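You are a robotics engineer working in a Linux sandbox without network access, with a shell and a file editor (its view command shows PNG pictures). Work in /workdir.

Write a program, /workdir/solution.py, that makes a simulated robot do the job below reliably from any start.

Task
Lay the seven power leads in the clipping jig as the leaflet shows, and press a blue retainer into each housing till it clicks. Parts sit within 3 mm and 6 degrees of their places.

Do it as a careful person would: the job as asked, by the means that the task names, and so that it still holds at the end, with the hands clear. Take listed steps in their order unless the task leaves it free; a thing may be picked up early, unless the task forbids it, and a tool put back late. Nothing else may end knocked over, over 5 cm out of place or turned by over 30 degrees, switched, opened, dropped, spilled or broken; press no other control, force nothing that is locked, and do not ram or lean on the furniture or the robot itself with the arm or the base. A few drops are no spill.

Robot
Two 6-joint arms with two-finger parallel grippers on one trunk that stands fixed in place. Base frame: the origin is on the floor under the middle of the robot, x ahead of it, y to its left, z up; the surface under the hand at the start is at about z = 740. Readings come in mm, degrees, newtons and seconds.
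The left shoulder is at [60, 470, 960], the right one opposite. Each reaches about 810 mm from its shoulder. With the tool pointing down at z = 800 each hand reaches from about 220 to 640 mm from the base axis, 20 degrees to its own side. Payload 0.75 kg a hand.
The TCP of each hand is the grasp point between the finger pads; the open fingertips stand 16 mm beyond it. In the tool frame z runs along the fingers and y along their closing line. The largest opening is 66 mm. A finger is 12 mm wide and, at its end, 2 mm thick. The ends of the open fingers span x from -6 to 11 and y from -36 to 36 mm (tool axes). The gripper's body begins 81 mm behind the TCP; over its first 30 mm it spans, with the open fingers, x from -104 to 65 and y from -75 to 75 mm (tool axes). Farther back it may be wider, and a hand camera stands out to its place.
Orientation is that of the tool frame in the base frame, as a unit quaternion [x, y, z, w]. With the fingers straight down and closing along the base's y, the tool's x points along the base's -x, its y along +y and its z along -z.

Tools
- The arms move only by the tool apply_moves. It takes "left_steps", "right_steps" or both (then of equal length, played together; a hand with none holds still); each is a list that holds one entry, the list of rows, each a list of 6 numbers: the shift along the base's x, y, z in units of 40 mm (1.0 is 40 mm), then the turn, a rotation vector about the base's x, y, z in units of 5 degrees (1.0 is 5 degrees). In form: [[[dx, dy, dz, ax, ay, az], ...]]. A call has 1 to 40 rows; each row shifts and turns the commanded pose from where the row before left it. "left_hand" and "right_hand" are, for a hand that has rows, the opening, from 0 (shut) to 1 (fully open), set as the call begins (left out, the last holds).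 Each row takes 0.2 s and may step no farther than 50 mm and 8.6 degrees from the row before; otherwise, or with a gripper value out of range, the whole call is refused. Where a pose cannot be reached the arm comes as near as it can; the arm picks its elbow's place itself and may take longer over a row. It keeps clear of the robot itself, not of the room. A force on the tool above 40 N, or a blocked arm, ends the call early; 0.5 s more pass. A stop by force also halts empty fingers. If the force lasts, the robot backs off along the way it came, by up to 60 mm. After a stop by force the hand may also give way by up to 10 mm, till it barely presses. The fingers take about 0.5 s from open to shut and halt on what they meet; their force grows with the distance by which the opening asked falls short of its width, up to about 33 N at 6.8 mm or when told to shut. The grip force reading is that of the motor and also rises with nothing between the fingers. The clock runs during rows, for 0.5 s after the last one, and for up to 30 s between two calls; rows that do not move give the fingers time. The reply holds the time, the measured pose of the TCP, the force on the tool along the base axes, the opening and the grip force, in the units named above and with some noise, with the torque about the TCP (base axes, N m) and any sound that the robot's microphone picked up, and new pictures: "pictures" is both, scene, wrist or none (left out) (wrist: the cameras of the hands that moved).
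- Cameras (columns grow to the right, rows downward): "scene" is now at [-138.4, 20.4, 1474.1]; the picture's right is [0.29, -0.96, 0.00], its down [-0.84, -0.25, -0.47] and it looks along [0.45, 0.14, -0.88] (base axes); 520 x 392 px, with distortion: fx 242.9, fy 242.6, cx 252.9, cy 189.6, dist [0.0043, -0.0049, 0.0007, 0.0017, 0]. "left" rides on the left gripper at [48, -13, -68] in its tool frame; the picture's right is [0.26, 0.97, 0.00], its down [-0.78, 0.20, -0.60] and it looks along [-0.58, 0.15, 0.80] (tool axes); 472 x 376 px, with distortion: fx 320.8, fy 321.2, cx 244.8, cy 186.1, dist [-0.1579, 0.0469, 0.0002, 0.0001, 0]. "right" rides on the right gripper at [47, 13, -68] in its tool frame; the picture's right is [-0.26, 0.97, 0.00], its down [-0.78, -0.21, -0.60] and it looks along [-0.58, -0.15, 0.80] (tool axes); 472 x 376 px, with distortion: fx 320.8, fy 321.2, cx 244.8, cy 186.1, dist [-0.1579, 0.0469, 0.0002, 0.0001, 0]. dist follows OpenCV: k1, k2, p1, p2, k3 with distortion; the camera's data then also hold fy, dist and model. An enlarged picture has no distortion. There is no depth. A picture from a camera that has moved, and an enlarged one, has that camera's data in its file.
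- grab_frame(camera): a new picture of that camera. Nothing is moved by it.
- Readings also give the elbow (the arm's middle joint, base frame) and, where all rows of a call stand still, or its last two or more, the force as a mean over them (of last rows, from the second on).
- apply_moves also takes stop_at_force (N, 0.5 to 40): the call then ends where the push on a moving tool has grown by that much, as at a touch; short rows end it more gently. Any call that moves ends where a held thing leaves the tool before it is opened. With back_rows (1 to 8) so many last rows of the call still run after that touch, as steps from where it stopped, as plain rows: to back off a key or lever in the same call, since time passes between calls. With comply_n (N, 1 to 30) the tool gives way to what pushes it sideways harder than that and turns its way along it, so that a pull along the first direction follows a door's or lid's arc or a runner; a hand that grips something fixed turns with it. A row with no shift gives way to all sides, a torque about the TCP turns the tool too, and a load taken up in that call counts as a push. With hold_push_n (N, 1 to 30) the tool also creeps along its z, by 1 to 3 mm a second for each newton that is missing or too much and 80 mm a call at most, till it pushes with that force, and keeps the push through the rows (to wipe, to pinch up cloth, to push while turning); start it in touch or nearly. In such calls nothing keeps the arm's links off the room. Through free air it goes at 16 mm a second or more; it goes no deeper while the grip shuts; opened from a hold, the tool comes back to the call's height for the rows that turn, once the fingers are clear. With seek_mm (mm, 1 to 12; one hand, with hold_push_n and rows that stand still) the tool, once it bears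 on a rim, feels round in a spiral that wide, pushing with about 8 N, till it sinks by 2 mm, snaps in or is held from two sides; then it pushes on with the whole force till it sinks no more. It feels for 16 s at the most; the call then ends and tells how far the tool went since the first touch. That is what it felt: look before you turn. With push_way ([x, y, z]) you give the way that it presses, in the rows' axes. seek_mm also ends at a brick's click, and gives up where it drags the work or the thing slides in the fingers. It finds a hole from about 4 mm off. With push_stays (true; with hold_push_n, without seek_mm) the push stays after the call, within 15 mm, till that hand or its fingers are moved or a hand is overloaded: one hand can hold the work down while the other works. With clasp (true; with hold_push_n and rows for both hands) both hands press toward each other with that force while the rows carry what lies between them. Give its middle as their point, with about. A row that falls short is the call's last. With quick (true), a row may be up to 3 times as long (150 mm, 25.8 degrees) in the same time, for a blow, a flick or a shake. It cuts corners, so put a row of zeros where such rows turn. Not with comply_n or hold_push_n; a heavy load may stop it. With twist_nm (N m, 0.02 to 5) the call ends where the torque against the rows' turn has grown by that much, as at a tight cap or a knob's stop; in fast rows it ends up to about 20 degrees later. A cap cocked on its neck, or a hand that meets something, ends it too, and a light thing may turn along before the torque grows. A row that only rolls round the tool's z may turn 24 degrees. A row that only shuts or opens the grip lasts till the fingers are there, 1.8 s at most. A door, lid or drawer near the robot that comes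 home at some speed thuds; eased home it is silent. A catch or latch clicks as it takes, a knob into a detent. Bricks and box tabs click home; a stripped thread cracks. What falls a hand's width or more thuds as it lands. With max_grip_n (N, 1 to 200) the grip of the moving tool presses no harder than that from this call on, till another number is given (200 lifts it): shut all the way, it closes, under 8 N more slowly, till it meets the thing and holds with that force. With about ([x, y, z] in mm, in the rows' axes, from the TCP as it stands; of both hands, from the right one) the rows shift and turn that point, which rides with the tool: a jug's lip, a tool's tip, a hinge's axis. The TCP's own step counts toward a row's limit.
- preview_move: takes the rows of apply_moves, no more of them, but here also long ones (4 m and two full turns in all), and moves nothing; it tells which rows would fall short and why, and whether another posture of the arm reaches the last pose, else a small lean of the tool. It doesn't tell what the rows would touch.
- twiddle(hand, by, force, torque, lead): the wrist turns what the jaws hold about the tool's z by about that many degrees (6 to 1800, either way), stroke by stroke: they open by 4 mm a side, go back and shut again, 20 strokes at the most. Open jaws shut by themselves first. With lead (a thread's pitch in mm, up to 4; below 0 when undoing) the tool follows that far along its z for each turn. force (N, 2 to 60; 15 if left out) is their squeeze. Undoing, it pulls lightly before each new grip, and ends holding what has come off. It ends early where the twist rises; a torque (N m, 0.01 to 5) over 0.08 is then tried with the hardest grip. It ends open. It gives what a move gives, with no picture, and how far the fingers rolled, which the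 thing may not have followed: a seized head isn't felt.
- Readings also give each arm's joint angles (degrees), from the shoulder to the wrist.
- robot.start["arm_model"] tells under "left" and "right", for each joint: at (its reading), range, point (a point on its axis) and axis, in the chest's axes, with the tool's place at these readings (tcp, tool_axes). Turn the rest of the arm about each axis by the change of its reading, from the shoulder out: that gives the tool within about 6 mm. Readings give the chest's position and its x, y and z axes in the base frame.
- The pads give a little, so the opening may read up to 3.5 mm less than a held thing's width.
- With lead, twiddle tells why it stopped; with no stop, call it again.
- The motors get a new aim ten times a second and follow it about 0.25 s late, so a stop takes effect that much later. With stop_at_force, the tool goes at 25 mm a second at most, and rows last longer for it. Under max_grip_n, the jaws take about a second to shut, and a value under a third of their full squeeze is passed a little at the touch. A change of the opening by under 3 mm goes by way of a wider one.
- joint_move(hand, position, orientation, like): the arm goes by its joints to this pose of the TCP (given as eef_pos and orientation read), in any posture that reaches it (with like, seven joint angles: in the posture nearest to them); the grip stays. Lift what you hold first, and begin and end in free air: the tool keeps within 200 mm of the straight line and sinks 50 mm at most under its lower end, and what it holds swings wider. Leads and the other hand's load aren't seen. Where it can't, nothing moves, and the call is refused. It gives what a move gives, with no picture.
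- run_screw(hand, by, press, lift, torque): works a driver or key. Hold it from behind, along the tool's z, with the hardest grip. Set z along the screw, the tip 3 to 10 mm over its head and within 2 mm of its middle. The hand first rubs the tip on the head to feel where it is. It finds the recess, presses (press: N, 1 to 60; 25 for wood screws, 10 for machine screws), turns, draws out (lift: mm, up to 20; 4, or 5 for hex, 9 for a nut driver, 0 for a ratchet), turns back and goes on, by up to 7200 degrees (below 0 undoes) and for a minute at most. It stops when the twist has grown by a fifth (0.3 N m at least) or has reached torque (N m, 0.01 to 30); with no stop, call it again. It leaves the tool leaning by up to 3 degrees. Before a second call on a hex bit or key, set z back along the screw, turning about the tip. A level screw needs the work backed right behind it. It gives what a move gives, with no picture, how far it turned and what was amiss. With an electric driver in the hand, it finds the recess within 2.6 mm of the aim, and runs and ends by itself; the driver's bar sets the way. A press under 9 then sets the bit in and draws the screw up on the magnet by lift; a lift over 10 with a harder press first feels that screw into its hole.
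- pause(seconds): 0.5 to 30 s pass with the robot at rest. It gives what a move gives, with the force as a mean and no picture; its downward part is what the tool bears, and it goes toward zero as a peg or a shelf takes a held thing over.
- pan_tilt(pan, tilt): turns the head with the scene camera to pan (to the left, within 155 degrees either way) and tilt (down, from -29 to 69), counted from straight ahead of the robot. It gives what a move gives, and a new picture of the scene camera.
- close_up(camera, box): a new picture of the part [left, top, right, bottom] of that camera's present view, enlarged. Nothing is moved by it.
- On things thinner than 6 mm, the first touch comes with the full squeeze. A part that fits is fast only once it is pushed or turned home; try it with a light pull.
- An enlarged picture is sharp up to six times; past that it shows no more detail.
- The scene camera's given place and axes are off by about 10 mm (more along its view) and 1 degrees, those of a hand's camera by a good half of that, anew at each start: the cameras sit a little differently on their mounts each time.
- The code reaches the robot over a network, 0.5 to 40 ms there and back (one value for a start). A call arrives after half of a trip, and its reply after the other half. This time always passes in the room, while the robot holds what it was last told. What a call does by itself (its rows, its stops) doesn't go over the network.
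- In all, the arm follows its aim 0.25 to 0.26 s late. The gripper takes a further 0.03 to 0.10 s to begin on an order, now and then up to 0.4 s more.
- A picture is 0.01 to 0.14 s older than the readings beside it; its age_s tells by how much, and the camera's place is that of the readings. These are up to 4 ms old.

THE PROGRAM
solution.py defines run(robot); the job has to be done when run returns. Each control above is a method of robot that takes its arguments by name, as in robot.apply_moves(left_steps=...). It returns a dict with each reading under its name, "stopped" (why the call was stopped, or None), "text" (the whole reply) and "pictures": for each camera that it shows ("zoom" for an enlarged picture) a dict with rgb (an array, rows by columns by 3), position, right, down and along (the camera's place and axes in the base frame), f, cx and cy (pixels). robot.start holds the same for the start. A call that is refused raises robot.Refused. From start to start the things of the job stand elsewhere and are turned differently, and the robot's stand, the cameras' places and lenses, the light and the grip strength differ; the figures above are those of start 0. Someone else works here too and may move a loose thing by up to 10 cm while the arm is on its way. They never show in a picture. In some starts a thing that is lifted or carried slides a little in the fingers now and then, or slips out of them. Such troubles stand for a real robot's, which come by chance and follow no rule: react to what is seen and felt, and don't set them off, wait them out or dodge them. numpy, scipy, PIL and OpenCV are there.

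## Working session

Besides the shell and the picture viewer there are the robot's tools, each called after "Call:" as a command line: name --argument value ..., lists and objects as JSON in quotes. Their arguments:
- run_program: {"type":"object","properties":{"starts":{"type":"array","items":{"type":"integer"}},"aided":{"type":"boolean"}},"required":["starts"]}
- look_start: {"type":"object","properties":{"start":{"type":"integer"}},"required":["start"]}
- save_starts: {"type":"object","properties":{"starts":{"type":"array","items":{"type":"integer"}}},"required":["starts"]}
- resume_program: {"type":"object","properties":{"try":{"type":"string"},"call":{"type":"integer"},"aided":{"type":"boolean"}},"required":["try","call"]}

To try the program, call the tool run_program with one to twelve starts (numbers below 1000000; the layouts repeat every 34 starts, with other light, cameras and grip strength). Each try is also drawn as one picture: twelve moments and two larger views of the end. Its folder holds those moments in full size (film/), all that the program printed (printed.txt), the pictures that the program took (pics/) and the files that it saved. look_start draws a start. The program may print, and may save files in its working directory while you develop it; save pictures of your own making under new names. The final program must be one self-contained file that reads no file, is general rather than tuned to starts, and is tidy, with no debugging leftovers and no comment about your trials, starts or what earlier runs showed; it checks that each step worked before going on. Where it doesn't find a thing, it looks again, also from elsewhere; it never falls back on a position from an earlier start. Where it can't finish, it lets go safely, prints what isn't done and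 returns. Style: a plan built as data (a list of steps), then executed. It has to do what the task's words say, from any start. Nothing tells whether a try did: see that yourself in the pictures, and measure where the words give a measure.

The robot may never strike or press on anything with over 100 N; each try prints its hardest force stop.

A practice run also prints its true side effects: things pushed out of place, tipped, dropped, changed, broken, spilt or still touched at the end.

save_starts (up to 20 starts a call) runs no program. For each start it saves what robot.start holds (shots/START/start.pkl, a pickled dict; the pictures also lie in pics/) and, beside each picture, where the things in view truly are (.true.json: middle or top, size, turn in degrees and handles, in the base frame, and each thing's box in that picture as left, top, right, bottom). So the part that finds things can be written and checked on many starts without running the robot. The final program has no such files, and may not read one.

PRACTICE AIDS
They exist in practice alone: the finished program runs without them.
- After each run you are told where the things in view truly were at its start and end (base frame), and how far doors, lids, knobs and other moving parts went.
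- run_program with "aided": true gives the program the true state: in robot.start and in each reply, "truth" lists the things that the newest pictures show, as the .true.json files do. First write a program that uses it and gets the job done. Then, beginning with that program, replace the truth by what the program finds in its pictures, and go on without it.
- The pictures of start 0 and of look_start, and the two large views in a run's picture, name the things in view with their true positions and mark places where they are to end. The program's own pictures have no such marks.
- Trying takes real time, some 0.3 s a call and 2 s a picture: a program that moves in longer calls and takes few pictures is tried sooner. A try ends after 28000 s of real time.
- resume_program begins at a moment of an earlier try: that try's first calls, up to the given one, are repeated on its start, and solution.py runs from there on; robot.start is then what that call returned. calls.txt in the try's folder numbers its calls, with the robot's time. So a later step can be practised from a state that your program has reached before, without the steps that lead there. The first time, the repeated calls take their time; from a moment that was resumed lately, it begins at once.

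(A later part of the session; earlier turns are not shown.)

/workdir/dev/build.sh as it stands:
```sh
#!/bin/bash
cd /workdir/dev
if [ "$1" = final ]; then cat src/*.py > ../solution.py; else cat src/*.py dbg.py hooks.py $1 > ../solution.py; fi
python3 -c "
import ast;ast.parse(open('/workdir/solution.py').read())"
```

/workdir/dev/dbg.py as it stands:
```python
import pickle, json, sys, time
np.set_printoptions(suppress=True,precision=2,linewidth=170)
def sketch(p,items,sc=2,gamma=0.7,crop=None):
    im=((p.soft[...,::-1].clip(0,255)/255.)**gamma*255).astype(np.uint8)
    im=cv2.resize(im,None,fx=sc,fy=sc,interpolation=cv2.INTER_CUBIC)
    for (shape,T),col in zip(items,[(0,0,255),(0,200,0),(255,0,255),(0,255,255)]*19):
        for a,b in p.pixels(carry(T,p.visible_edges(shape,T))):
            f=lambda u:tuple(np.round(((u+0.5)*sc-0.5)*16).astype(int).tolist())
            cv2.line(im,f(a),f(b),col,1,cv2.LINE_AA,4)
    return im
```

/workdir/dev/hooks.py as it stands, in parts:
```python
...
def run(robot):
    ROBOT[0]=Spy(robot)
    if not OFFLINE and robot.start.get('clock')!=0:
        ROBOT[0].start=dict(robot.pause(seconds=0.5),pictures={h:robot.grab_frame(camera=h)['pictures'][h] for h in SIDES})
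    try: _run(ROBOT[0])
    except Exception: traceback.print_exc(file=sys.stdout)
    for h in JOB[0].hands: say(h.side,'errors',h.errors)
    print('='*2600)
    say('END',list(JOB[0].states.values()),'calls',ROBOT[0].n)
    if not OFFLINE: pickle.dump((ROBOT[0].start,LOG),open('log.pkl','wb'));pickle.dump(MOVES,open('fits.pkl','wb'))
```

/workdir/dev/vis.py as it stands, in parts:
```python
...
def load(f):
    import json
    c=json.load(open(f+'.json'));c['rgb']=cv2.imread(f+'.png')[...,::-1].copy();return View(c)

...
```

```bash
cd /workdir/runs; n=$(grep -n 'EXPECTED' 030_start112/printed.txt | head -1 | cut -d: -f1); sed -n "$((n-22)),$((n+14))p" 030_start112/printed.txt | cut -c1-190; echo ......; n=$(grep -n 'something is in' 030_start113/printed.txt | head -1 | cut -d: -f1); sed -n "$((n-14)),$((n+6))p" 030_start113/printed.txt | cut -c1-190
```

```text
 262.6   mv r tip [-137.9 -258.4   14.3] err [-0.3  0.  -0.4] b [ 0.1 -0.4  0.2] F [-5. -2.  5.] w 32.0
 262.6    fit#101 call 215 hou sup 0.94/106 d [ 0.07 -0.13  0.63  0.1   0.31  0.09] chi 0.7
 262.6    fit#102 call 215 hou sup 0.93/107 d [ 0.22 -0.04 -0.09  0.05  0.58 -0.01] chi 1.2
 262.6    measured [-134.44 -257.11   -8.18   -0.08    0.58   25.7 ]
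 264.6   mv r tip [-127.  -253.1    6.4] err [-0.   0.4  0.4] b [-0.1 -0.4 -0. ] F [-5. -3.  3.] w 32.0
 268.1   mv r tip [-125.6 -252.7   43.5] err [1.2 0.2 0.9] b [-0.1 -0.3  0.2] F [ 4.  4. -5.] w 20.8 held [-132.9 -256.8   28.9   -0.5    0.3   26. ]
 268.1    fit#103 call 219 hou sup 0.88/73 d [-0.56 -0.02  0.36  0.5   0.25  0.66] chi 0.6
 273.6   mv r tip [-76.2 -42.2  41.4] err [-0.1 -0.2 -0.7] b [ 0.5 -0.2  0.7] F [ -7. -10.   4.] w 20.8 held [-85.1 -40.5  27.3   8.8   0.2   3.2]
 275.4   mv r tip [-37.9 -42.2  36.3] err [-0.6 -0.2  0.5] b [ 0.5 -0.3  0.3] F [ -9. -11.   4.] w 20.8 held [-46.8 -40.6  22.1   8.5  -0.    3.3]
 275.4    fit#104 call 222 jig sup 0.90/286 d [-0.51 -0.11  0.29 -0.1  -0.02  0.15] chi 0.6
 275.4    fit#105 call 223 hou sup 0.90/73 d [-0.11  0.08  0.07  0.32  0.02  0.38] chi 0.4
 277.4   mv r tip [-31.5 -42.2  27.6] err [-0.3 -0.2 -0.1] b [ 0.1 -0.4  0.6] F [-9. -9.  3.] w 20.8 held [-40.5 -40.5  13.5   8.7   0.1   3.1]
 278.4   mv r tip [-28.4 -41.6  23.6] err [-0.3  0.4 -1.2] b [-0.  -0.6  0.6] F [ -9. -11.   5.] w 20.8 held [-37.4 -39.8   9.5   8.9   0.2   3. ]
 279.7   mv r tip [-27.  -41.7  17.7] err [0.8 0.3 3.5] b [-0.2 -0.3 -0. ] F [-10. -13.   6.] w 20.8 held [-36.1 -39.8   3.6   9.    0.2   2.7]
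 280.6   mv r tip [-27.8 -42.1  24.4] err [ 0.8 -0.1 -0.3] b [-0.2 -0.3 -0. ] F [11. 14. -8.] w 20.8 held [-36.9 -40.3  10.3   8.9   0.5   3.1]
 282.0   mv r tip [-27.3 -42.   17.3] err [1.  0.  3.1] b [ 0.2 -0.3 -0.2] F [ -9. -11.   7.] w 20.8 held [-36.3 -40.1   3.2   9.1   0.3   3. ]
 282.9   mv r tip [-28.  -41.8  24.4] err [-0.3  0.3 -0.4] b [ 0.2 -0.3 -0.2] F [10. 13. -6.] w 20.8 held [-37.  -40.   10.3   9.    0.1   3.1]
 284.2   mv r tip [-27.  -41.5  18.1] err [0.5 0.5 3.8] b [ 0.1 -0.2 -0.4] F [-13. -14.   9.] w 20.8 held [-36.  -39.7   4.    9.1   0.1   3.2]
 288.2   mv r tip [-56.9 -44.7  43.7] err [0.9 1.4 0.4] b [ 0.1 -0.2 -0.4] F [10. 10. -6.] w 33.8
 289.6    fit#106 call 235 jig sup 0.86/371 d [-0.01  0.23  0.15  0.08  0.01  0.02] chi 0.5
 289.6    fit#107 call 236 hou sup 0.34/112 d [ 0.49 -1.54  0.05  0.08 -0.02 -1.32] chi 4.2
 289.6    fit#108 call 236 hou sup 0.95/126 d [ 0.3   0.46  2.35 12.69 -0.07  1.01] chi 3.6
 289.6 examined -1 0 EXPECTED 1
lay: the lead does not sit in nest -1
 289.6 recover call 236
 289.6 lay -1 call 236
 289.6 survey call 236
 291.9   mv r tip [-58.6 -45.8  80.6] err [-0.6 -1.3  0.6] b [ 0.6  0.6 -0.2] F [ 9. 11. -5.] w 52.8
 293.9    sight lead 0.99(-35,120,0) 0.99(-36,0,0) 0.99(-36,-81,0) 0.98(-36,-121,0) 0.96(-35,81,-2) 0.96(-35,40,-2) 0.90(-34,-42,-2)
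 293.9    sight retainer 0.89(-240,163,4) 0.87(-238,123,4) 0.86(-237,83,4) 0.85(-236,43,2) 0.85(-231,-76,-4) 0.84(-233,-37,4) 0.84(-234,3,2)
 293.9 inspect -1 call 245
 299.6   mv l tip [-80.5 -21.5  45.1] err [-0.7  0.1  0.1] b [0. 0. 0.] F [0. 0. 3.] w 52.8
 300.5    fit#109 call 249 jig sup 0.83/397 d [ 0.28 -0.68  0.08 -0.07 -0.05 -0.09] chi 0.6
 300.5    fit#110 call 250 hou sup 0.50/117 d [ 0.94 -1.53  0.06  0.1  -0.02 -3.06] chi 5.3
 300.5    fit#111 call 250 hou sup 0.86/136 d [ 0.67  0.39  2.12 12.97 -0.52  1.34] chi 3.6
 300.5 examined -1 0 
 300.5    sight lead 0.75(-44,-41,-4) 0.56(-15,4,-4)
......
 200.1   mv l tip [ -70.6 -178.5   42.1] err [-1.   0.1 -2.8] b [0. 0. 0.] F [ 2. -2.  2.] w 53.1
 200.1    sight lead 0.84(-52,-179,-4)
 200.1    fit#73 call 168 hou sup 0.93/130 d [-4.45  0.17  1.44  0.21 -0.65 -0.02] chi 0.9
 200.1    fit#74 call 168 hou sup 0.94/130 d [ 0.46  1.16  1.51  0.22 -0.61  0.27] chi 0.7
 200.1    fit#75 call 169 hou sup 0.97/130 d [0.28 0.14 0.22 0.   0.17 0.04] chi 0.3
 200.1    fit#76 call 169 hou sup 0.97/130 d [-0.06 -0.02  0.06  0.11 -0.29 -0.01] chi 0.6
 200.1    measured [ -56.73 -178.26   -6.21    0.1    -0.29   -3.98]
 200.1    spotted [ -56.73 -178.26   -6.21    0.1    -0.29   -3.98] True
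 202.8   mv l tip [ -56.2 -179.5   21.8] err [ 0.1 -1.2  2.3] b [-0.5  0.  -1.5] F [-8. 10.  2.] w 32.1
 202.8    fit#77 call 171 hou sup 0.94/129 d [ 0.25  0.22 -0.58  0.04 -0.29 -0.14] chi 0.3
 202.8    fit#78 call 171 hou sup 0.93/129 d [-0.11 -0.02  0.11  0.1  -0.38  0.  ] chi 0.8
 202.8    measured [ -56.57 -178.07   -6.68    0.08   -0.38   -4.11]
 204.9   mv l tip [ -47.8 -180.1    7.7] err [ 1.9 -1.5  1.8] b [-0.5 -0.6 -0.2] F [-2.  3.  1.] w 32.1
 205.7   mv l tip [ -53.4 -174.    -3.3] err [-3.7  4.5 -8.7] b [ 0.6 -1.5  0.7] F [ 4. -6.  1.] w 32.1
lay: something is in the left hand's way
 205.7 recover call 173
 205.7 lay -1 call 173
 205.7 survey call 173
 207.6   mv l tip [ -53.4 -172.9   80.5] err [-0.   1.2  0.5] b [ 0.6 -1.5  0.7] F [ 3. -2. -6.] w 32.1
 209.8    sight lead 0.99(-36,-1,0) 0.99(-36,40,0) 0.98(-36,120,-2) 0.98(-37,80,2) 0.97(-99,-266,13) 0.97(-58,-175,-2) 0.95(-83,-311,4)
 209.8    sight retainer 0.87(-263,159,15) 0.86(-255,120,11) 0.86(-245,80,17) 0.85(-229,2,13) 0.85(-211,-74,6) 0.85(-237,42,9) 0.84(-220,-37,13)
```

```bash
cd /workdir/runs; grep 'approach' 030_start113/printed.txt | sed -n 5,7p | cut -c1-200; python3 - <<'E'
import pickle,numpy as np
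np.set_printoptions(suppress=True,precision=2,linewidth=170)
s,L=pickle.load(open('030_start113/log.pkl','rb'))
for i in range(165,174):
    n,k,r=L[i]
    if n in('apply_moves','joint_move'):
        print(i+1,n,r['left_joint angles'],r['left_eef_pos'])
        if 'left_steps' in k and i>=171: print(np.array(k['left_steps'][0])*[40,40,40,5,5,5])
E
```

```text
 164.5 approach right lead [  19. -255.   -8.    0.    0.  -28.] cost 63.2 grasp [  0. -45.   0.] skew 16 end [ -58. -179.   -8.    0.    0.   -4.] RELAY stretch 575 576 call 144
 192.7 approach left lead [ -58. -179.   -8.    0.    0.   -4.] cost 0.0 grasp [  0. -25.   0.] skew 0 end [-36. -40.   0.   0.   0.   0.]  stretch 571 491 call 163
 209.8 approach left lead [ -58. -175.   -8.    0.    0.   -2.] cost 3.0 grasp [  0. -35.   0.] skew 0 end [-36. -40.   0.   0.   0.   0.]  stretch 550 467 call 182
166 joint_move [52.8, 50.7, 0.0, 55.9, -19.5, 58.7, 53.0] [474.9, 17.9, 834.5]
167 apply_moves [52.7, 53.2, 0.0, 56.9, -20.9, 54.2, 55.2] [479.1, 15.7, 806.4]
170 apply_moves [51.7, 57.6, 0.0, 52.4, -20.9, 54.0, 54.4] [493.6, 14.7, 786.1]
172 apply_moves [51.2, 59.9, 0.0, 50.8, -21.4, 52.4, 54.6] [501.6, 14.1, 772.1]
[[ 1.84 -0.36 -2.78 -0.03  0.01  0.04]
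 [ 1.64  0.2  -3.95 -0.03 -0.05  0.01]
 [ 1.64  0.2  -3.95 -0.05 -0.05  0.05]
 [ 0.83  0.06 -2.2  -0.04 -0.    0.02]
 [ 0.24 -0.2  -1.16  0.01 -0.04 -0.05]
 [ 0.44  0.42 -0.47  0.02  0.01  0.05]
 [ 0.06 -0.13  0.04 -0.04 -0.02 -0.01]]
173 apply_moves [51.1, 59.9, 0.0, 52.6, -21.3, 51.9, 54.6] [496.3, 19.9, 761.1]
[[-4.52  5.26 -7.53  0.98  0.85 -0.05]]
174 apply_moves [51.0, 52.3, 0.0, 51.1, -19.1, 60.5, 50.5] [496.3, 21.2, 844.9]
[[-0.53 -0.17 33.43 -0.93 -0.66 -0.27]
 [ 1.97 -2.48 26.38 -0.7  -0.57 -0.04]
 [-0.69  0.8  20.9  -0.01 -0.01 -0.04]
 [-0.3   0.39 11.5   0.   -0.01 -0.02]
 [-0.25  0.28  6.26 -0.   -0.   -0.02]
 [-0.11  0.11  2.29 -0.    0.   -0.01]
 [ 0.01  0.08  0.86  0.01 -0.02 -0.01]]
```

```bash
cd /workdir/dev; ./build.sh final; cd ..; wc -l solution.py; grep -nE 'open\(|pickle|imwrite|truth|import os|print\(' solution.py; grep -nE '#|"""' solution.py | grep -iE 'trial|start [0-9]|run [0-9]|earlier|debug|tried|layout' ; cp solution.py dev/final_v1.py; tail -32 solution.py
```

```text
1526 solution.py
1511:                print(f"{action}: {trouble}")
1526:            print(f"not done: nest {nest + 4} from the right lacks its {'retainer' if state else 'lead and retainer'}")
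        checks = [("check", nest) for nest in across[::-1]]
        return 2 * leads + 2 * retainers + 3 * (checks + leads + retainers) + checks


PREPARATION = [("survey",), ("calibrate", "right"), ("calibrate", "left")]


def execute(job, steps, attempts=4):
    """Runs each step till it works or its attempts are used up; tells whether all of them worked."""
    worked = True
    for action, *arguments in steps:
        for _ in range(attempts):
            try:
                getattr(job, action)(*arguments)
                break
            except (Setback, job.robot.Refused) as trouble:
                print(f"{action}: {trouble}")
                with suppress(Setback, job.robot.Refused):
                    job.recover()
        else:
            worked = False
    return worked


def run(robot):
    job = Job(robot)
    if execute(job, PREPARATION):
        execute(job, job.plan())
    execute(job, [("make_way", None)])
    for nest, state in job.states.items():
        if state < CLIPPED:
            print(f"not done: nest {nest + 4} from the right lacks its {'retainer' if state else 'lead and retainer'}")
```

Call:
run_program --starts '[20,21,22,23,24,25,26]'

```text
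start 20: the program ran to its end; ended at 633 s after 574 calls; force stops 0; side effects: none; picture: runs/031_start20/film.png
truly, at the start (base frame, mm): power lead middle [493.0, 325.0, 750.0], turned -91.0 degrees; power lead middle [634.0, 333.0, 750.0], turned -95.0 degrees; power lead middle [532.0, 434.0, 750.0], turned -56.0 degrees; power lead middle [573.0, -30.0, 750.0], turned -85.0 degrees; power lead middle [499.0, -78.0, 750.0], turned -104.0 degrees; power lead middle [586.0, -105.0, 750.0], turned -79.0 degrees; power lead middle [610.0, -171.0, 750.0], turned -91.0 degrees; power lead retainer middle [368.0, 222.0, 754.0], turned -84.0 degrees; power lead retainer middle [370.0, 182.0, 754.0], turned -89.0 degrees; power lead retainer middle [371.0, 142.0, 754.0], turned -85.0 degrees; power lead retainer middle [373.0, 102.0, 754.0], turned -88.0 degrees; power lead retainer middle [374.0, 62.0, 754.0], turned -85.0 degrees; power lead retainer middle [376.0, 22.0, 754.0], turned -86.0 degrees; power lead retainer middle [378.0, -16.0, 754.0], turned -94.0 degrees; pink lead small plug middle [451.0, 514.0, 746.0], turned -90.0 degrees; pink lead large plug middle [500.0, 544.0, 747.0], turned -90.0 degrees
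truly, at the end (base frame, mm): power lead middle [577.0, 185.0, 758.0], turned -90.0 degrees; power lead middle [577.0, 225.0, 758.0], turned -90.0 degrees; power lead middle [577.0, 265.0, 758.0], turned -90.0 degrees; power lead middle [577.0, 145.0, 758.0], turned -90.0 degrees; power lead middle [577.0, 105.0, 758.0], turned -90.0 degrees; power lead middle [577.0, 65.0, 758.0], turned -90.0 degrees; power lead middle [577.0, 25.0, 758.0], turned -90.0 degrees; power lead retainer middle [572.0, 185.0, 759.0], turned -90.0 degrees; power lead retainer middle [572.0, 145.0, 758.0], turned -90.0 degrees; power lead retainer middle [572.0, 105.0, 759.0], turned -90.0 degrees; power lead retainer middle [572.0, 65.0, 759.0], turned -90.0 degrees; power lead retainer middle [572.0, 25.0, 759.0], turned -90.0 degrees; pink test lead middle [398.0, 532.0, 743.0]; pink lead small plug middle [451.0, 514.0, 746.0], turned -90.0 degrees; orange test lead middle [398.0, 611.0, 743.0]; orange lead small plug middle [451.0, 593.0, 746.0], turned -90.0 degrees

start 21: the program ran to its end; ended at 1167 s after 1222 calls; force stops 0; side effects: none; picture: runs/031_start21/film.png
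truly, at the start (base frame, mm): power lead middle [523.0, 240.0, 750.0], turned -83.0 degrees; power lead middle [336.0, 305.0, 750.0], turned -77.0 degrees; power lead middle [494.0, 364.0, 750.0], turned -51.0 degrees; power lead middle [538.0, -150.0, 750.0], turned -89.0 degrees; power lead middle [335.0, -220.0, 751.0], turned -60.0 degrees; power lead middle [493.0, -215.0, 750.0], turned -101.0 degrees; power lead middle [426.0, -280.0, 750.0], turned -107.0 degrees; power lead retainer middle [287.0, 136.0, 754.0], turned -80.0 degrees; power lead retainer middle [291.0, 97.0, 754.0], turned -85.0 degrees; power lead retainer middle [295.0, 57.0, 754.0], turned -81.0 degrees; power lead retainer middle [299.0, 17.0, 754.0], turned -84.0 degrees; power lead retainer middle [304.0, -23.0, 754.0], turned -81.0 degrees; power lead retainer middle [308.0, -63.0, 754.0], turned -82.0 degrees; power lead retainer middle [312.0, -101.0, 754.0], turned -90.0 degrees; retainer rest middle [299.0, 17.0, 745.0], turned -84.0 degrees; pink lead small plug middle [351.0, 414.0, 746.0], turned -90.0 degrees
truly, at the end (base frame, mm): power lead middle [477.0, 85.0, 758.0], turned -90.0 degrees; power lead middle [477.0, 125.0, 758.0], turned -90.0 degrees; power lead middle [477.0, 165.0, 758.0], turned -90.0 degrees; power lead middle [477.0, 45.0, 758.0], turned -90.0 degrees; power lead middle [334.0, -122.0, 751.0], turned -137.0 degrees; power lead middle [477.0, -35.0, 758.0], turned -90.0 degrees; power lead middle [476.0, -75.0, 758.0], turned -90.0 degrees; power lead retainer middle [495.0, 20.0, 759.0], turned -88.0 degrees; orange lead small plug middle [351.0, 493.0, 746.0], turned -90.0 degrees; orange test lead middle [298.0, 511.0, 743.0]; pink test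 lead middle [298.0, 432.0, 743.0]; pink lead small plug middle [351.0, 414.0, 746.0], turned -90.0 degrees; pink lead large plug middle [400.0, 444.0, 747.0], turned -90.0 degrees; orange lead large plug middle [400.0, 523.0, 747.0], turned -90.0 degrees; green lead small plug middle [351.0, 572.0, 746.0], turned -90.0 degrees; green test lead middle [298.0, 590.0, 743.0]
lay: the lead is not where it was seen
lay: no loose lead is to be seen
lay: no loose lead is to be seen
lay: no loose lead is to be seen
lay: no loose lead is to be seen
lay: no loose lead is to be seen
lay: no loose lead is to be seen
lay: no loose lead is to be seen
lay: no loose lead is to be seen
clip: no retainer has clicked home in nest -1
clip: no loose retainer is to be seen
clip: no loose retainer is to be seen
clip: no loose retainer is to be seen
lay: no loose lead is to be seen
lay: no loose lead is to be seen
lay: no loose lead is to be seen
lay: no loose lead is to be seen
lay: no loose lead is to be seen
lay: no loose lead is to be seen
lay: no loose lead is to be seen
lay: no loose lead is to be seen
not done: nest 3 from the right lacks its lead and retainer

start 22: the program ran to its end; ended at 627 s after 591 calls; force stops 0; side effects: none; picture: runs/031_start22/film.png
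truly, at the start (base frame, mm): power lead middle [408.0, 312.0, 750.0], turned -121.0 degrees; power lead middle [539.0, 347.0, 750.0], turned -114.0 degrees; power lead middle [521.0, 439.0, 750.0], turned -120.0 degrees; power lead middle [531.0, -67.0, 750.0], turned -105.0 degrees; power lead middle [373.0, -60.0, 750.0], turned -60.0 degrees; power lead middle [521.0, -124.0, 750.0], turned -107.0 degrees; power lead middle [358.0, -142.0, 750.0], turned -70.0 degrees; power lead retainer middle [275.0, 237.0, 754.0], turned -87.0 degrees; power lead retainer middle [275.0, 197.0, 754.0], turned -91.0 degrees; power lead retainer middle [275.0, 157.0, 754.0], turned -87.0 degrees; power lead retainer middle [274.0, 117.0, 754.0], turned -90.0 degrees; power lead retainer middle [274.0, 77.0, 754.0], turned -87.0 degrees; power lead retainer middle [274.0, 37.0, 754.0], turned -88.0 degrees; power lead retainer middle [274.0, -2.0, 754.0], turned -96.0 degrees; retainer rest middle [274.0, 117.0, 745.0], turned -90.0 degrees; pink lead small plug middle [351.0, 514.0, 746.0], turned -90.0 degrees
truly, at the end (base frame, mm): power lead middle [477.0, 185.0, 758.0], turned -90.0 degrees; power lead middle [477.0, 225.0, 758.0], turned -90.0 degrees; power lead middle [477.0, 265.0, 758.0], turned -90.0 degrees; power lead middle [477.0, 105.0, 758.0], turned -90.0 degrees; power lead middle [477.0, 145.0, 758.0], turned -90.0 degrees; power lead middle [477.0, 25.0, 758.0], turned -90.0 degrees; power lead middle [477.0, 65.0, 758.0], turned -90.0 degrees; power lead retainer middle [472.0, 185.0, 759.0], turned -90.0 degrees; power lead retainer middle [472.0, 145.0, 758.0], turned -90.0 degrees; power lead retainer middle [472.0, 105.0, 758.0], turned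 -90.0 degrees; power lead retainer middle [472.0, 65.0, 759.0], turned -90.0 degrees; power lead retainer middle [472.0, 25.0, 759.0], turned -90.0 degrees; pink lead small plug middle [351.0, 514.0, 746.0], turned -90.0 degrees; pink test lead middle [298.0, 532.0, 743.0]; pink lead large plug middle [400.0, 544.0, 747.0], turned -90.0 degrees; orange lead small plug middle [351.0, 593.0, 746.0], turned -90.0 degrees
calibrate: the left hand's camera does not show the jig where it should be

start 23: the program ran to its end; ended at 738 s after 681 calls; force stops 0; side effects: none; picture: runs/031_start23/film.png
truly, at the start (base frame, mm): power lead middle [643.0, 227.0, 750.0], turned -75.0 degrees; power lead middle [585.0, 283.0, 750.0], turned -83.0 degrees; power lead middle [703.0, 336.0, 750.0], turned -114.0 degrees; power lead middle [475.0, -133.0, 750.0], turned -70.0 degrees; power lead middle [614.0, -194.0, 750.0], turned -92.0 degrees; power lead middle [595.0, -241.0, 750.0], turned -96.0 degrees; power lead middle [507.0, -276.0, 750.0], turned -89.0 degrees; power lead retainer middle [377.0, 288.0, 754.0], turned -89.0 degrees; power lead retainer middle [375.0, 249.0, 754.0], turned -94.0 degrees; power lead retainer middle [373.0, 209.0, 754.0], turned -90.0 degrees; power lead retainer middle [371.0, 169.0, 754.0], turned -93.0 degrees; power lead retainer middle [369.0, 129.0, 754.0], turned -90.0 degrees; power lead retainer middle [367.0, 89.0, 754.0], turned -91.0 degrees; power lead retainer middle [365.0, 50.0, 754.0], turned -99.0 degrees; retainer rest middle [371.0, 169.0, 745.0], turned -93.0 degrees; pink test lead middle [398.0, 432.0, 743.0]
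truly, at the end (base frame, mm): power lead middle [577.0, 85.0, 758.0], turned -90.0 degrees; power lead middle [576.0, 125.0, 758.0], turned -93.0 degrees; power lead middle [576.0, 166.0, 758.0], turned -91.0 degrees; power lead middle [576.0, 45.0, 759.0], turned -90.0 degrees; power lead middle [577.0, 5.0, 758.0], turned -92.0 degrees; power lead middle [577.0, -75.0, 758.0], turned -90.0 degrees; power lead middle [577.0, -34.0, 758.0], turned -90.0 degrees; power lead retainer middle [571.0, 166.0, 759.0], turned -91.0 degrees; power lead retainer middle [571.0, 125.0, 758.0], turned -93.0 degrees; power lead retainer middle [572.0, 85.0, 758.0], turned -90.0 degrees; power lead retainer middle [571.0, 45.0, 759.0], turned -90.0 degrees; power lead retainer middle [572.0, 6.0, 758.0], turned -92.0 degrees; power lead retainer middle [572.0, -34.0, 758.0], turned -90.0 degrees; power lead retainer middle [572.0, -75.0, 759.0], turned -90.0 degrees; orange test lead middle [398.0, 511.0, 743.0]; pink test lead middle [398.0, 432.0, 743.0]
lay: the lead is not where it was seen

start 24: the program ran to its end; ended at 647 s after 603 calls; force stops 0; side effects: none; picture: runs/031_start24/film.png
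truly, at the start (base frame, mm): power lead middle [603.0, 333.0, 750.0], turned -101.0 degrees; power lead middle [591.0, 382.0, 750.0], turned -87.0 degrees; power lead middle [548.0, 449.0, 750.0], turned -78.0 degrees; power lead middle [534.0, -37.0, 750.0], turned -75.0 degrees; power lead middle [501.0, -93.0, 750.0], turned -92.0 degrees; power lead middle [642.0, -174.0, 750.0], turned -63.0 degrees; power lead middle [538.0, -146.0, 750.0], turned -93.0 degrees; power lead retainer middle [357.0, 377.0, 754.0], turned -74.0 degrees; power lead retainer middle [366.0, 339.0, 754.0], turned -78.0 degrees; power lead retainer middle [375.0, 299.0, 754.0], turned -74.0 degrees; power lead retainer middle [384.0, 261.0, 754.0], turned -77.0 degrees; power lead retainer middle [392.0, 221.0, 754.0], turned -74.0 degrees; power lead retainer middle [401.0, 183.0, 754.0], turned -75.0 degrees; power lead retainer middle [410.0, 145.0, 754.0], turned -83.0 degrees; retainer rest middle [383.0, 261.0, 745.0], turned -77.0 degrees; pink lead small plug middle [451.0, 514.0, 746.0], turned -90.0 degrees
truly, at the end (base frame, mm): power lead middle [577.0, 185.0, 758.0], turned -90.0 degrees; power lead middle [577.0, 225.0, 758.0], turned -90.0 degrees; power lead middle [577.0, 265.0, 758.0], turned -90.0 degrees; power lead middle [577.0, 145.0, 758.0], turned -90.0 degrees; power lead middle [577.0, 105.0, 758.0], turned -90.0 degrees; power lead middle [577.0, 25.0, 758.0], turned -90.0 degrees; power lead middle [577.0, 65.0, 758.0], turned -90.0 degrees; power lead retainer middle [572.0, 185.0, 759.0], turned -90.0 degrees; power lead retainer middle [572.0, 145.0, 758.0], turned -90.0 degrees; power lead retainer middle [572.0, 105.0, 758.0], turned -90.0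 degrees; power lead retainer middle [572.0, 65.0, 759.0], turned -90.0 degrees; power lead retainer middle [572.0, 25.0, 759.0], turned -90.0 degrees; pink test lead middle [398.0, 532.0, 743.0]; pink lead small plug middle [451.0, 514.0, 746.0], turned -90.0 degrees; orange test lead middle [398.0, 611.0, 743.0]; pink lead large plug middle [500.0, 544.0, 747.0], turned -90.0 degrees

start 25: the program ran to its end; ended at 571 s after 544 calls; force stops 0; side effects: none; picture: runs/031_start25/film.png
truly, at the start (base frame, mm): power lead middle [491.0, 225.0, 750.0], turned -98.0 degrees; power lead middle [365.0, 279.0, 750.0], turned -106.0 degrees; power lead middle [381.0, 381.0, 750.0], turned -66.0 degrees; power lead middle [470.0, -138.0, 750.0], turned -104.0 degrees; power lead middle [310.0, -169.0, 750.0], turned -74.0 degrees; power lead middle [423.0, -218.0, 750.0], turned -79.0 degrees; power lead middle [426.0, -273.0, 750.0], turned -74.0 degrees; power lead retainer middle [219.0, 128.0, 754.0], turned -78.0 degrees; power lead retainer middle [225.0, 89.0, 754.0], turned -83.0 degrees; power lead retainer middle [231.0, 49.0, 754.0], turned -79.0 degrees; power lead retainer middle [236.0, 10.0, 754.0], turned -82.0 degrees; power lead retainer middle [242.0, -30.0, 754.0], turned -79.0 degrees; power lead retainer middle [248.0, -69.0, 754.0], turned -80.0 degrees; power lead retainer middle [253.0, -107.0, 754.0], turned -88.0 degrees; retainer rest middle [236.0, 10.0, 745.0], turned -82.0 degrees; pink lead small plug middle [301.0, 414.0, 746.0], turned -90.0 degrees
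truly, at the end (base frame, mm): power lead middle [427.0, 85.0, 759.0], turned -91.0 degrees; power lead middle [427.0, 125.0, 758.0], turned -90.0 degrees; power lead middle [426.0, 165.0, 758.0], turned -91.0 degrees; power lead middle [427.0, 45.0, 758.0], turned -90.0 degrees; power lead middle [426.0, 5.0, 758.0], turned -93.0 degrees; power lead middle [427.0, -34.0, 758.0], turned -90.0 degrees; power lead middle [426.0, -75.0, 758.0], turned -89.0 degrees; power lead retainer middle [422.0, 5.0, 759.0], turned -93.0 degrees; power lead retainer middle [421.0, 166.0, 759.0], turned -91.0 degrees; power lead retainer middle [422.0, 125.0, 758.0], turned -90.0 degrees; power lead retainer middle [422.0, 86.0, 759.0], turned -91.0 degrees; power lead retainer middle [422.0, 45.0, 758.0], turned -90.0 degrees; power lead retainer middle [422.0, -34.0, 758.0], turned -90.0 degrees; power lead retainer middle [421.0, -75.0, 759.0], turned -89.0 degrees; orange lead small plug middle [301.0, 493.0, 746.0], turned -90.0 degrees; pink lead large plug middle [350.0, 444.0, 747.0], turned -90.0 degrees

start 26: the program ran to its end; ended at 573 s after 541 calls; force stops 0; side effects: none; picture: runs/031_start26/film.png
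truly, at the start (base frame, mm): power lead middle [586.0, 204.0, 750.0], turned -103.0 degrees; power lead middle [515.0, 269.0, 750.0], turned -76.0 degrees; power lead middle [639.0, 379.0, 750.0], turned -68.0 degrees; power lead middle [619.0, -117.0, 750.0], turned -88.0 degrees; power lead middle [487.0, -145.0, 750.0], turned -87.0 degrees; power lead middle [643.0, -205.0, 750.0], turned -61.0 degrees; power lead middle [510.0, -254.0, 750.0], turned -54.0 degrees; power lead retainer middle [369.0, 133.0, 754.0], turned -82.0 degrees; power lead retainer middle [373.0, 94.0, 754.0], turned -86.0 degrees; power lead retainer middle [376.0, 54.0, 754.0], turned -82.0 degrees; power lead retainer middle [379.0, 15.0, 754.0], turned -85.0 degrees; power lead retainer middle [383.0, -26.0, 754.0], turned -82.0 degrees; power lead retainer middle [386.0, -65.0, 754.0], turned -83.0 degrees; power lead retainer middle [390.0, -104.0, 754.0], turned -91.0 degrees; retainer rest middle [379.0, 15.0, 745.0], turned -85.0 degrees; pink lead small plug middle [451.0, 414.0, 746.0], turned -90.0 degrees
truly, at the end (base frame, mm): power lead middle [577.0, 85.0, 758.0], turned -91.0 degrees; power lead middle [576.0, 125.0, 758.0], turned -93.0 degrees; power lead middle [577.0, 165.0, 758.0], turned -90.0 degrees; power lead middle [577.0, 45.0, 758.0], turned -90.0 degrees; power lead middle [577.0, -35.0, 758.0], turned -90.0 degrees; power lead middle [576.0, -75.0, 759.0], turned -88.0 degrees; power lead middle [577.0, 5.0, 758.0], turned -89.0 degrees; power lead retainer middle [572.0, 165.0, 758.0], turned -90.0 degrees; power lead retainer middle [571.0, 125.0, 758.0], turned -93.0 degrees; power lead retainer middle [572.0, 85.0, 758.0], turned -91.0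 degrees; power lead retainer middle [572.0, 45.0, 759.0], turned -90.0 degrees; power lead retainer middle [572.0, 5.0, 758.0], turned -89.0 degrees; power lead retainer middle [572.0, -35.0, 759.0], turned -90.0 degrees; power lead retainer middle [571.0, -75.0, 759.0], turned -88.0 degrees; orange test lead middle [398.0, 511.0, 743.0]; pink test lead middle [398.0, 432.0, 743.0]
```

View /workdir/runs/031_start21/film.png

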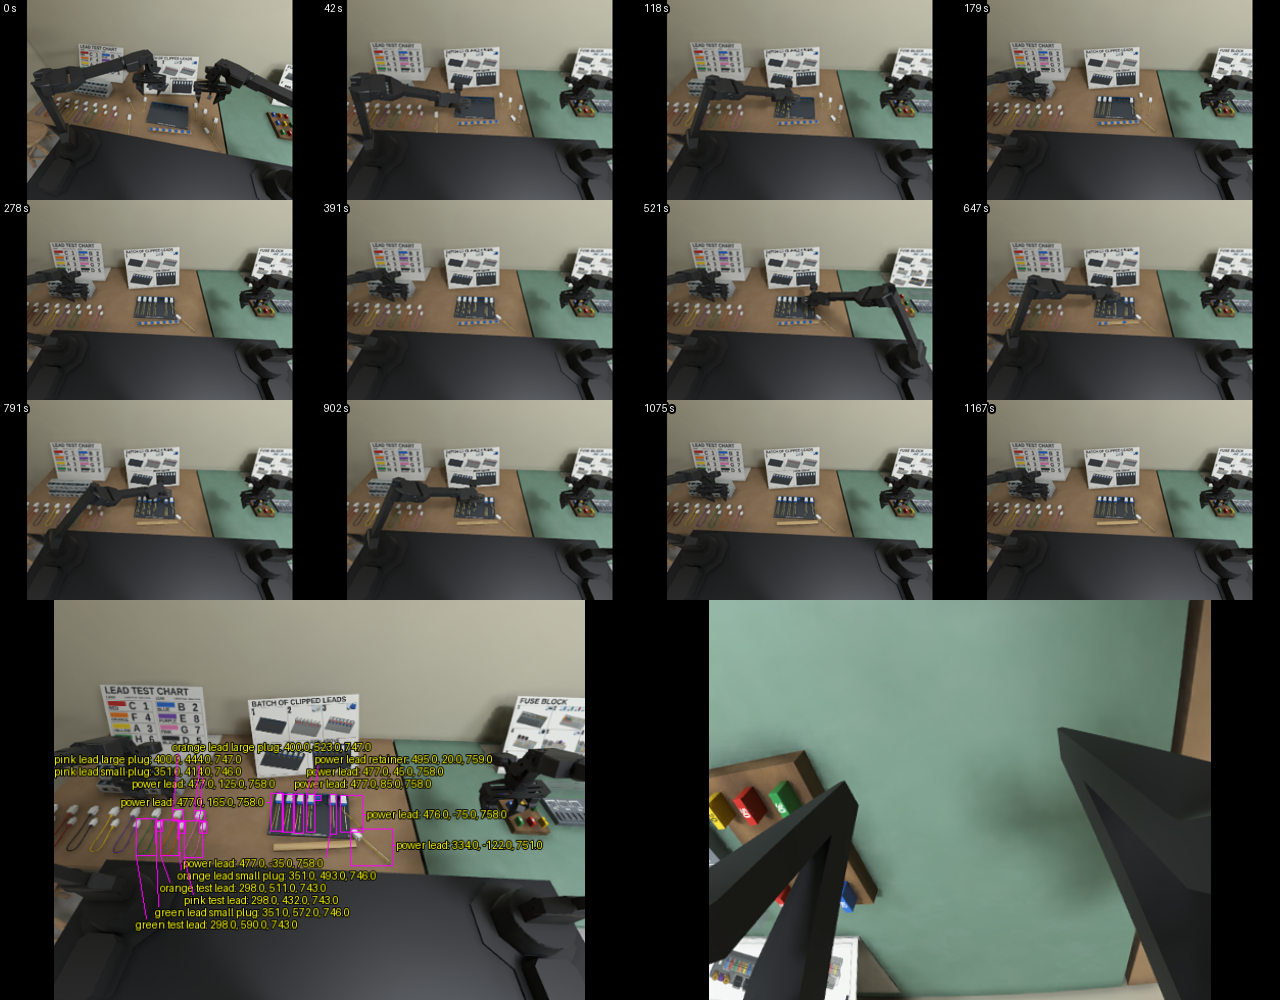

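```bash
cd /workdir/runs/031_start21; ls; ls pics | grep scene.png | head -8; awk '{print $4}' calls.txt | sort | uniq -c; grep -n 'grab_frame' calls.txt | head -3; cat ../../dev/rec.py
```

```text
calls.txt
film
film.png
pics
printed.txt
solution.py
000_scene.png
003_scene.png
004_scene.png
1027_scene.png
1062_scene.png
1097_scene.png
1132_scene.png
1167_scene.png
    492 apply_moves
    219 close_up
    245 grab_frame
    265 joint_move
      1 pan_tilt
4:4 4.7 s grab_frame
12:12 9.3 s grab_frame
15:15 12.4 s grab_frame
"""recorded fits, with their pictures"""
import sys,glob,pickle,numpy as np,cv2
from replay import *
g=setup('');globals().update({k:v for k,v in g.items() if k[0]!='_'});g['fit']=fit=g['_fit']
np.set_printoptions(suppress=True,precision=1,linewidth=190)
SH={'jig':JIG,'hou':HOUSING,'ret':RETAINER,1:FINGERS[1],-1:FINGERS[-1]}
def records(dirs,want):
    for d in dirs:
        try: start,log=pickle.load(open(d+'/log.pkl','rb'));fits=pickle.load(open(d+'/fits.pkl','rb'))
        except Exception as e: continue
        load_pics(d,log);good=[x for x in log if not isinstance(x[2],str)]
        for f in fits:
            if len(f)<10 or not want(f): continue
            n,k,r=good[f[1]-1];p=Picture(list(r['pictures'].values())[0])
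            p.pose,p.grain,p.screens=f[3],f[6],[(SH[a],T) for a,T in f[7]]
            yield d,f,p
```

```bash
cd /workdir/dev; sed -i "s/print('='\*2600)/print('='*2600)/" hooks.py; ./build.sh
```

```text
(no output)
```

Call:
run_program --starts '[21,22,23]'

```text
start 21: the program ran to its end; ended at 1117 s after 1156 calls; force stops 0; side effects: none; picture: runs/032_start21/film.png
truly, at the start (base frame, mm): power lead middle [523.0, 240.0, 750.0], turned -83.0 degrees; power lead middle [336.0, 305.0, 750.0], turned -77.0 degrees; power lead middle [494.0, 364.0, 750.0], turned -51.0 degrees; power lead middle [538.0, -150.0, 750.0], turned -89.0 degrees; power lead middle [335.0, -220.0, 751.0], turned -60.0 degrees; power lead middle [493.0, -215.0, 750.0], turned -101.0 degrees; power lead middle [426.0, -280.0, 750.0], turned -107.0 degrees; power lead retainer middle [287.0, 136.0, 754.0], turned -80.0 degrees; power lead retainer middle [291.0, 97.0, 754.0], turned -85.0 degrees; power lead retainer middle [295.0, 57.0, 754.0], turned -81.0 degrees; power lead retainer middle [299.0, 17.0, 754.0], turned -84.0 degrees; power lead retainer middle [304.0, -23.0, 754.0], turned -81.0 degrees; power lead retainer middle [308.0, -63.0, 754.0], turned -82.0 degrees; power lead retainer middle [312.0, -101.0, 754.0], turned -90.0 degrees; retainer rest middle [299.0, 17.0, 745.0], turned -84.0 degrees; pink lead small plug middle [351.0, 414.0, 746.0], turned -90.0 degrees
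truly, at the end (base frame, mm): power lead middle [477.0, 85.0, 758.0], turned -90.0 degrees; power lead middle [477.0, 125.0, 758.0], turned -90.0 degrees; power lead middle [477.0, 165.0, 758.0], turned -90.0 degrees; power lead middle [476.0, 45.0, 758.0], turned -90.0 degrees; power lead middle [333.0, -110.0, 751.0], turned -170.0 degrees; power lead middle [477.0, -35.0, 758.0], turned -90.0 degrees; power lead middle [477.0, -75.0, 758.0], turned -90.0 degrees; power lead retainer middle [495.0, 21.0, 759.0], turned -86.0 degrees; orange lead small plug middle [351.0, 493.0, 746.0], turned -90.0 degrees; orange test lead middle [298.0, 511.0, 743.0]; pink test lead middle [298.0, 432.0, 743.0]; pink lead small plug middle [351.0, 414.0, 746.0], turned -90.0 degrees; pink lead large plug middle [400.0, 444.0, 747.0], turned -90.0 degrees; orange lead large plug middle [400.0, 523.0, 747.0], turned -90.0 degrees; green lead small plug middle [351.0, 572.0, 746.0], turned -90.0 degrees; green test lead middle [298.0, 590.0, 743.0]
=================================================================================================================================================================================================================================================================================================================================================================================================================================================================================================================================================================================================================================================================================================================================================================================================================================================================================================================================================================================================================================================================================================================================================================================================================================================================================================================================================================================================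======================================================================================================================================================================================================================================================================================================================================================================================================================================================================================================================================================================================================================================================================================================================================================================================================================================================================================================================================================================================================================================================================================================================================================
1117.2 END [3, 3, 1, 3, 3, 3, 3] calls 1156

start 22: the program ran to its end; ended at 646 s after 606 calls; force stops 0; side effects: none; picture: runs/032_start22/film.png
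truly, at the start (base frame, mm): power lead middle [408.0, 312.0, 750.0], turned -121.0 degrees; power lead middle [539.0, 347.0, 750.0], turned -114.0 degrees; power lead middle [521.0, 439.0, 750.0], turned -120.0 degrees; power lead middle [531.0, -67.0, 750.0], turned -105.0 degrees; power lead middle [373.0, -60.0, 750.0], turned -60.0 degrees; power lead middle [521.0, -124.0, 750.0], turned -107.0 degrees; power lead middle [358.0, -142.0, 750.0], turned -70.0 degrees; power lead retainer middle [275.0, 237.0, 754.0], turned -87.0 degrees; power lead retainer middle [275.0, 197.0, 754.0], turned -91.0 degrees; power lead retainer middle [275.0, 157.0, 754.0], turned -87.0 degrees; power lead retainer middle [274.0, 117.0, 754.0], turned -90.0 degrees; power lead retainer middle [274.0, 77.0, 754.0], turned -87.0 degrees; power lead retainer middle [274.0, 37.0, 754.0], turned -88.0 degrees; power lead retainer middle [274.0, -2.0, 754.0], turned -96.0 degrees; retainer rest middle [274.0, 117.0, 745.0], turned -90.0 degrees; pink lead small plug middle [351.0, 514.0, 746.0], turned -90.0 degrees
truly, at the end (base frame, mm): power lead middle [477.0, 185.0, 758.0], turned -90.0 degrees; power lead middle [477.0, 225.0, 758.0], turned -90.0 degrees; power lead middle [477.0, 265.0, 758.0], turned -90.0 degrees; power lead middle [477.0, 105.0, 758.0], turned -90.0 degrees; power lead middle [477.0, 145.0, 758.0], turned -90.0 degrees; power lead middle [477.0, 25.0, 758.0], turned -90.0 degrees; power lead middle [477.0, 65.0, 758.0], turned -90.0 degrees; power lead retainer middle [472.0, 185.0, 758.0], turned -90.0 degrees; power lead retainer middle [472.0, 145.0, 759.0], turned -90.0 degrees; power lead retainer middle [472.0, 105.0, 759.0], turned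 -90.0 degrees; power lead retainer middle [472.0, 65.0, 759.0], turned -90.0 degrees; power lead retainer middle [472.0, 25.0, 758.0], turned -90.0 degrees; pink lead small plug middle [351.0, 514.0, 746.0], turned -90.0 degrees; pink test lead middle [298.0, 532.0, 743.0]; pink lead large plug middle [400.0, 544.0, 747.0], turned -90.0 degrees; orange lead small plug middle [351.0, 593.0, 746.0], turned -90.0 degrees
=========================================================================================================================================================================================================================================================================================================================================================================================================================================================================================================================================================================================================================================================================================================================================================================================================================================================================================================================================================================================================================================================================================================================================================================================================================================================================================================================================================================================================================================================================================================================================================================================================================================================================================================================================================================================================================================================================================================================================================================================================================================================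===============================================================================================================================================================================================================================================================================================================================================================================================================================================================================================
 646.0 END [3, 3, 3, 3, 3, 3, 3] calls 606

start 23: the program ran to its end; ended at 606 s after 555 calls; force stops 0; side effects: none; picture: runs/032_start23/film.png
truly, at the start (base frame, mm): power lead middle [643.0, 227.0, 750.0], turned -75.0 degrees; power lead middle [585.0, 283.0, 750.0], turned -83.0 degrees; power lead middle [703.0, 336.0, 750.0], turned -114.0 degrees; power lead middle [475.0, -133.0, 750.0], turned -70.0 degrees; power lead middle [614.0, -194.0, 750.0], turned -92.0 degrees; power lead middle [595.0, -241.0, 750.0], turned -96.0 degrees; power lead middle [507.0, -276.0, 750.0], turned -89.0 degrees; power lead retainer middle [377.0, 288.0, 754.0], turned -89.0 degrees; power lead retainer middle [375.0, 249.0, 754.0], turned -94.0 degrees; power lead retainer middle [373.0, 209.0, 754.0], turned -90.0 degrees; power lead retainer middle [371.0, 169.0, 754.0], turned -93.0 degrees; power lead retainer middle [369.0, 129.0, 754.0], turned -90.0 degrees; power lead retainer middle [367.0, 89.0, 754.0], turned -91.0 degrees; power lead retainer middle [365.0, 50.0, 754.0], turned -99.0 degrees; retainer rest middle [371.0, 169.0, 745.0], turned -93.0 degrees; pink test lead middle [398.0, 432.0, 743.0]
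truly, at the end (base frame, mm): power lead middle [577.0, 85.0, 758.0], turned -90.0 degrees; power lead middle [577.0, 125.0, 758.0], turned -90.0 degrees; power lead middle [576.0, 166.0, 758.0], turned -90.0 degrees; power lead middle [576.0, 45.0, 759.0], turned -92.0 degrees; power lead middle [577.0, 5.0, 758.0], turned -91.0 degrees; power lead middle [576.0, -75.0, 758.0], turned -88.0 degrees; power lead middle [577.0, -34.0, 758.0], turned -90.0 degrees; power lead retainer middle [571.0, 166.0, 759.0], turned -90.0 degrees; power lead retainer middle [572.0, 125.0, 758.0], turned -90.0 degrees; power lead retainer middle [572.0, 85.0, 759.0], turned -90.0 degrees; power lead retainer middle [571.0, 45.0, 759.0], turned -92.0 degrees; power lead retainer middle [572.0, 5.0, 758.0], turned -91.0 degrees; power lead retainer middle [572.0, -34.0, 759.0], turned -90.0 degrees; power lead retainer middle [571.0, -75.0, 759.0], turned -88.0 degrees; orange test lead middle [398.0, 511.0, 743.0]; pink test lead middle [398.0, 432.0, 743.0]
========================================================================================================================================================================================================================================================================================================================================================================================================================================================================================================================================================================================================================================================================================================================================================================================================================================================================================================================================================================================================================================================================================================================================================================================================================================================================================================================================================================================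================================================================================================================================================================================================================================================================================================================================================================================================================================================================================================================================================================================================================================================================================================================================================================================================================================================================================================================================================================================================================================================================================================================================================================
 606.4 END [3, 3, 3, 3, 3, 3, 3] calls 555
```

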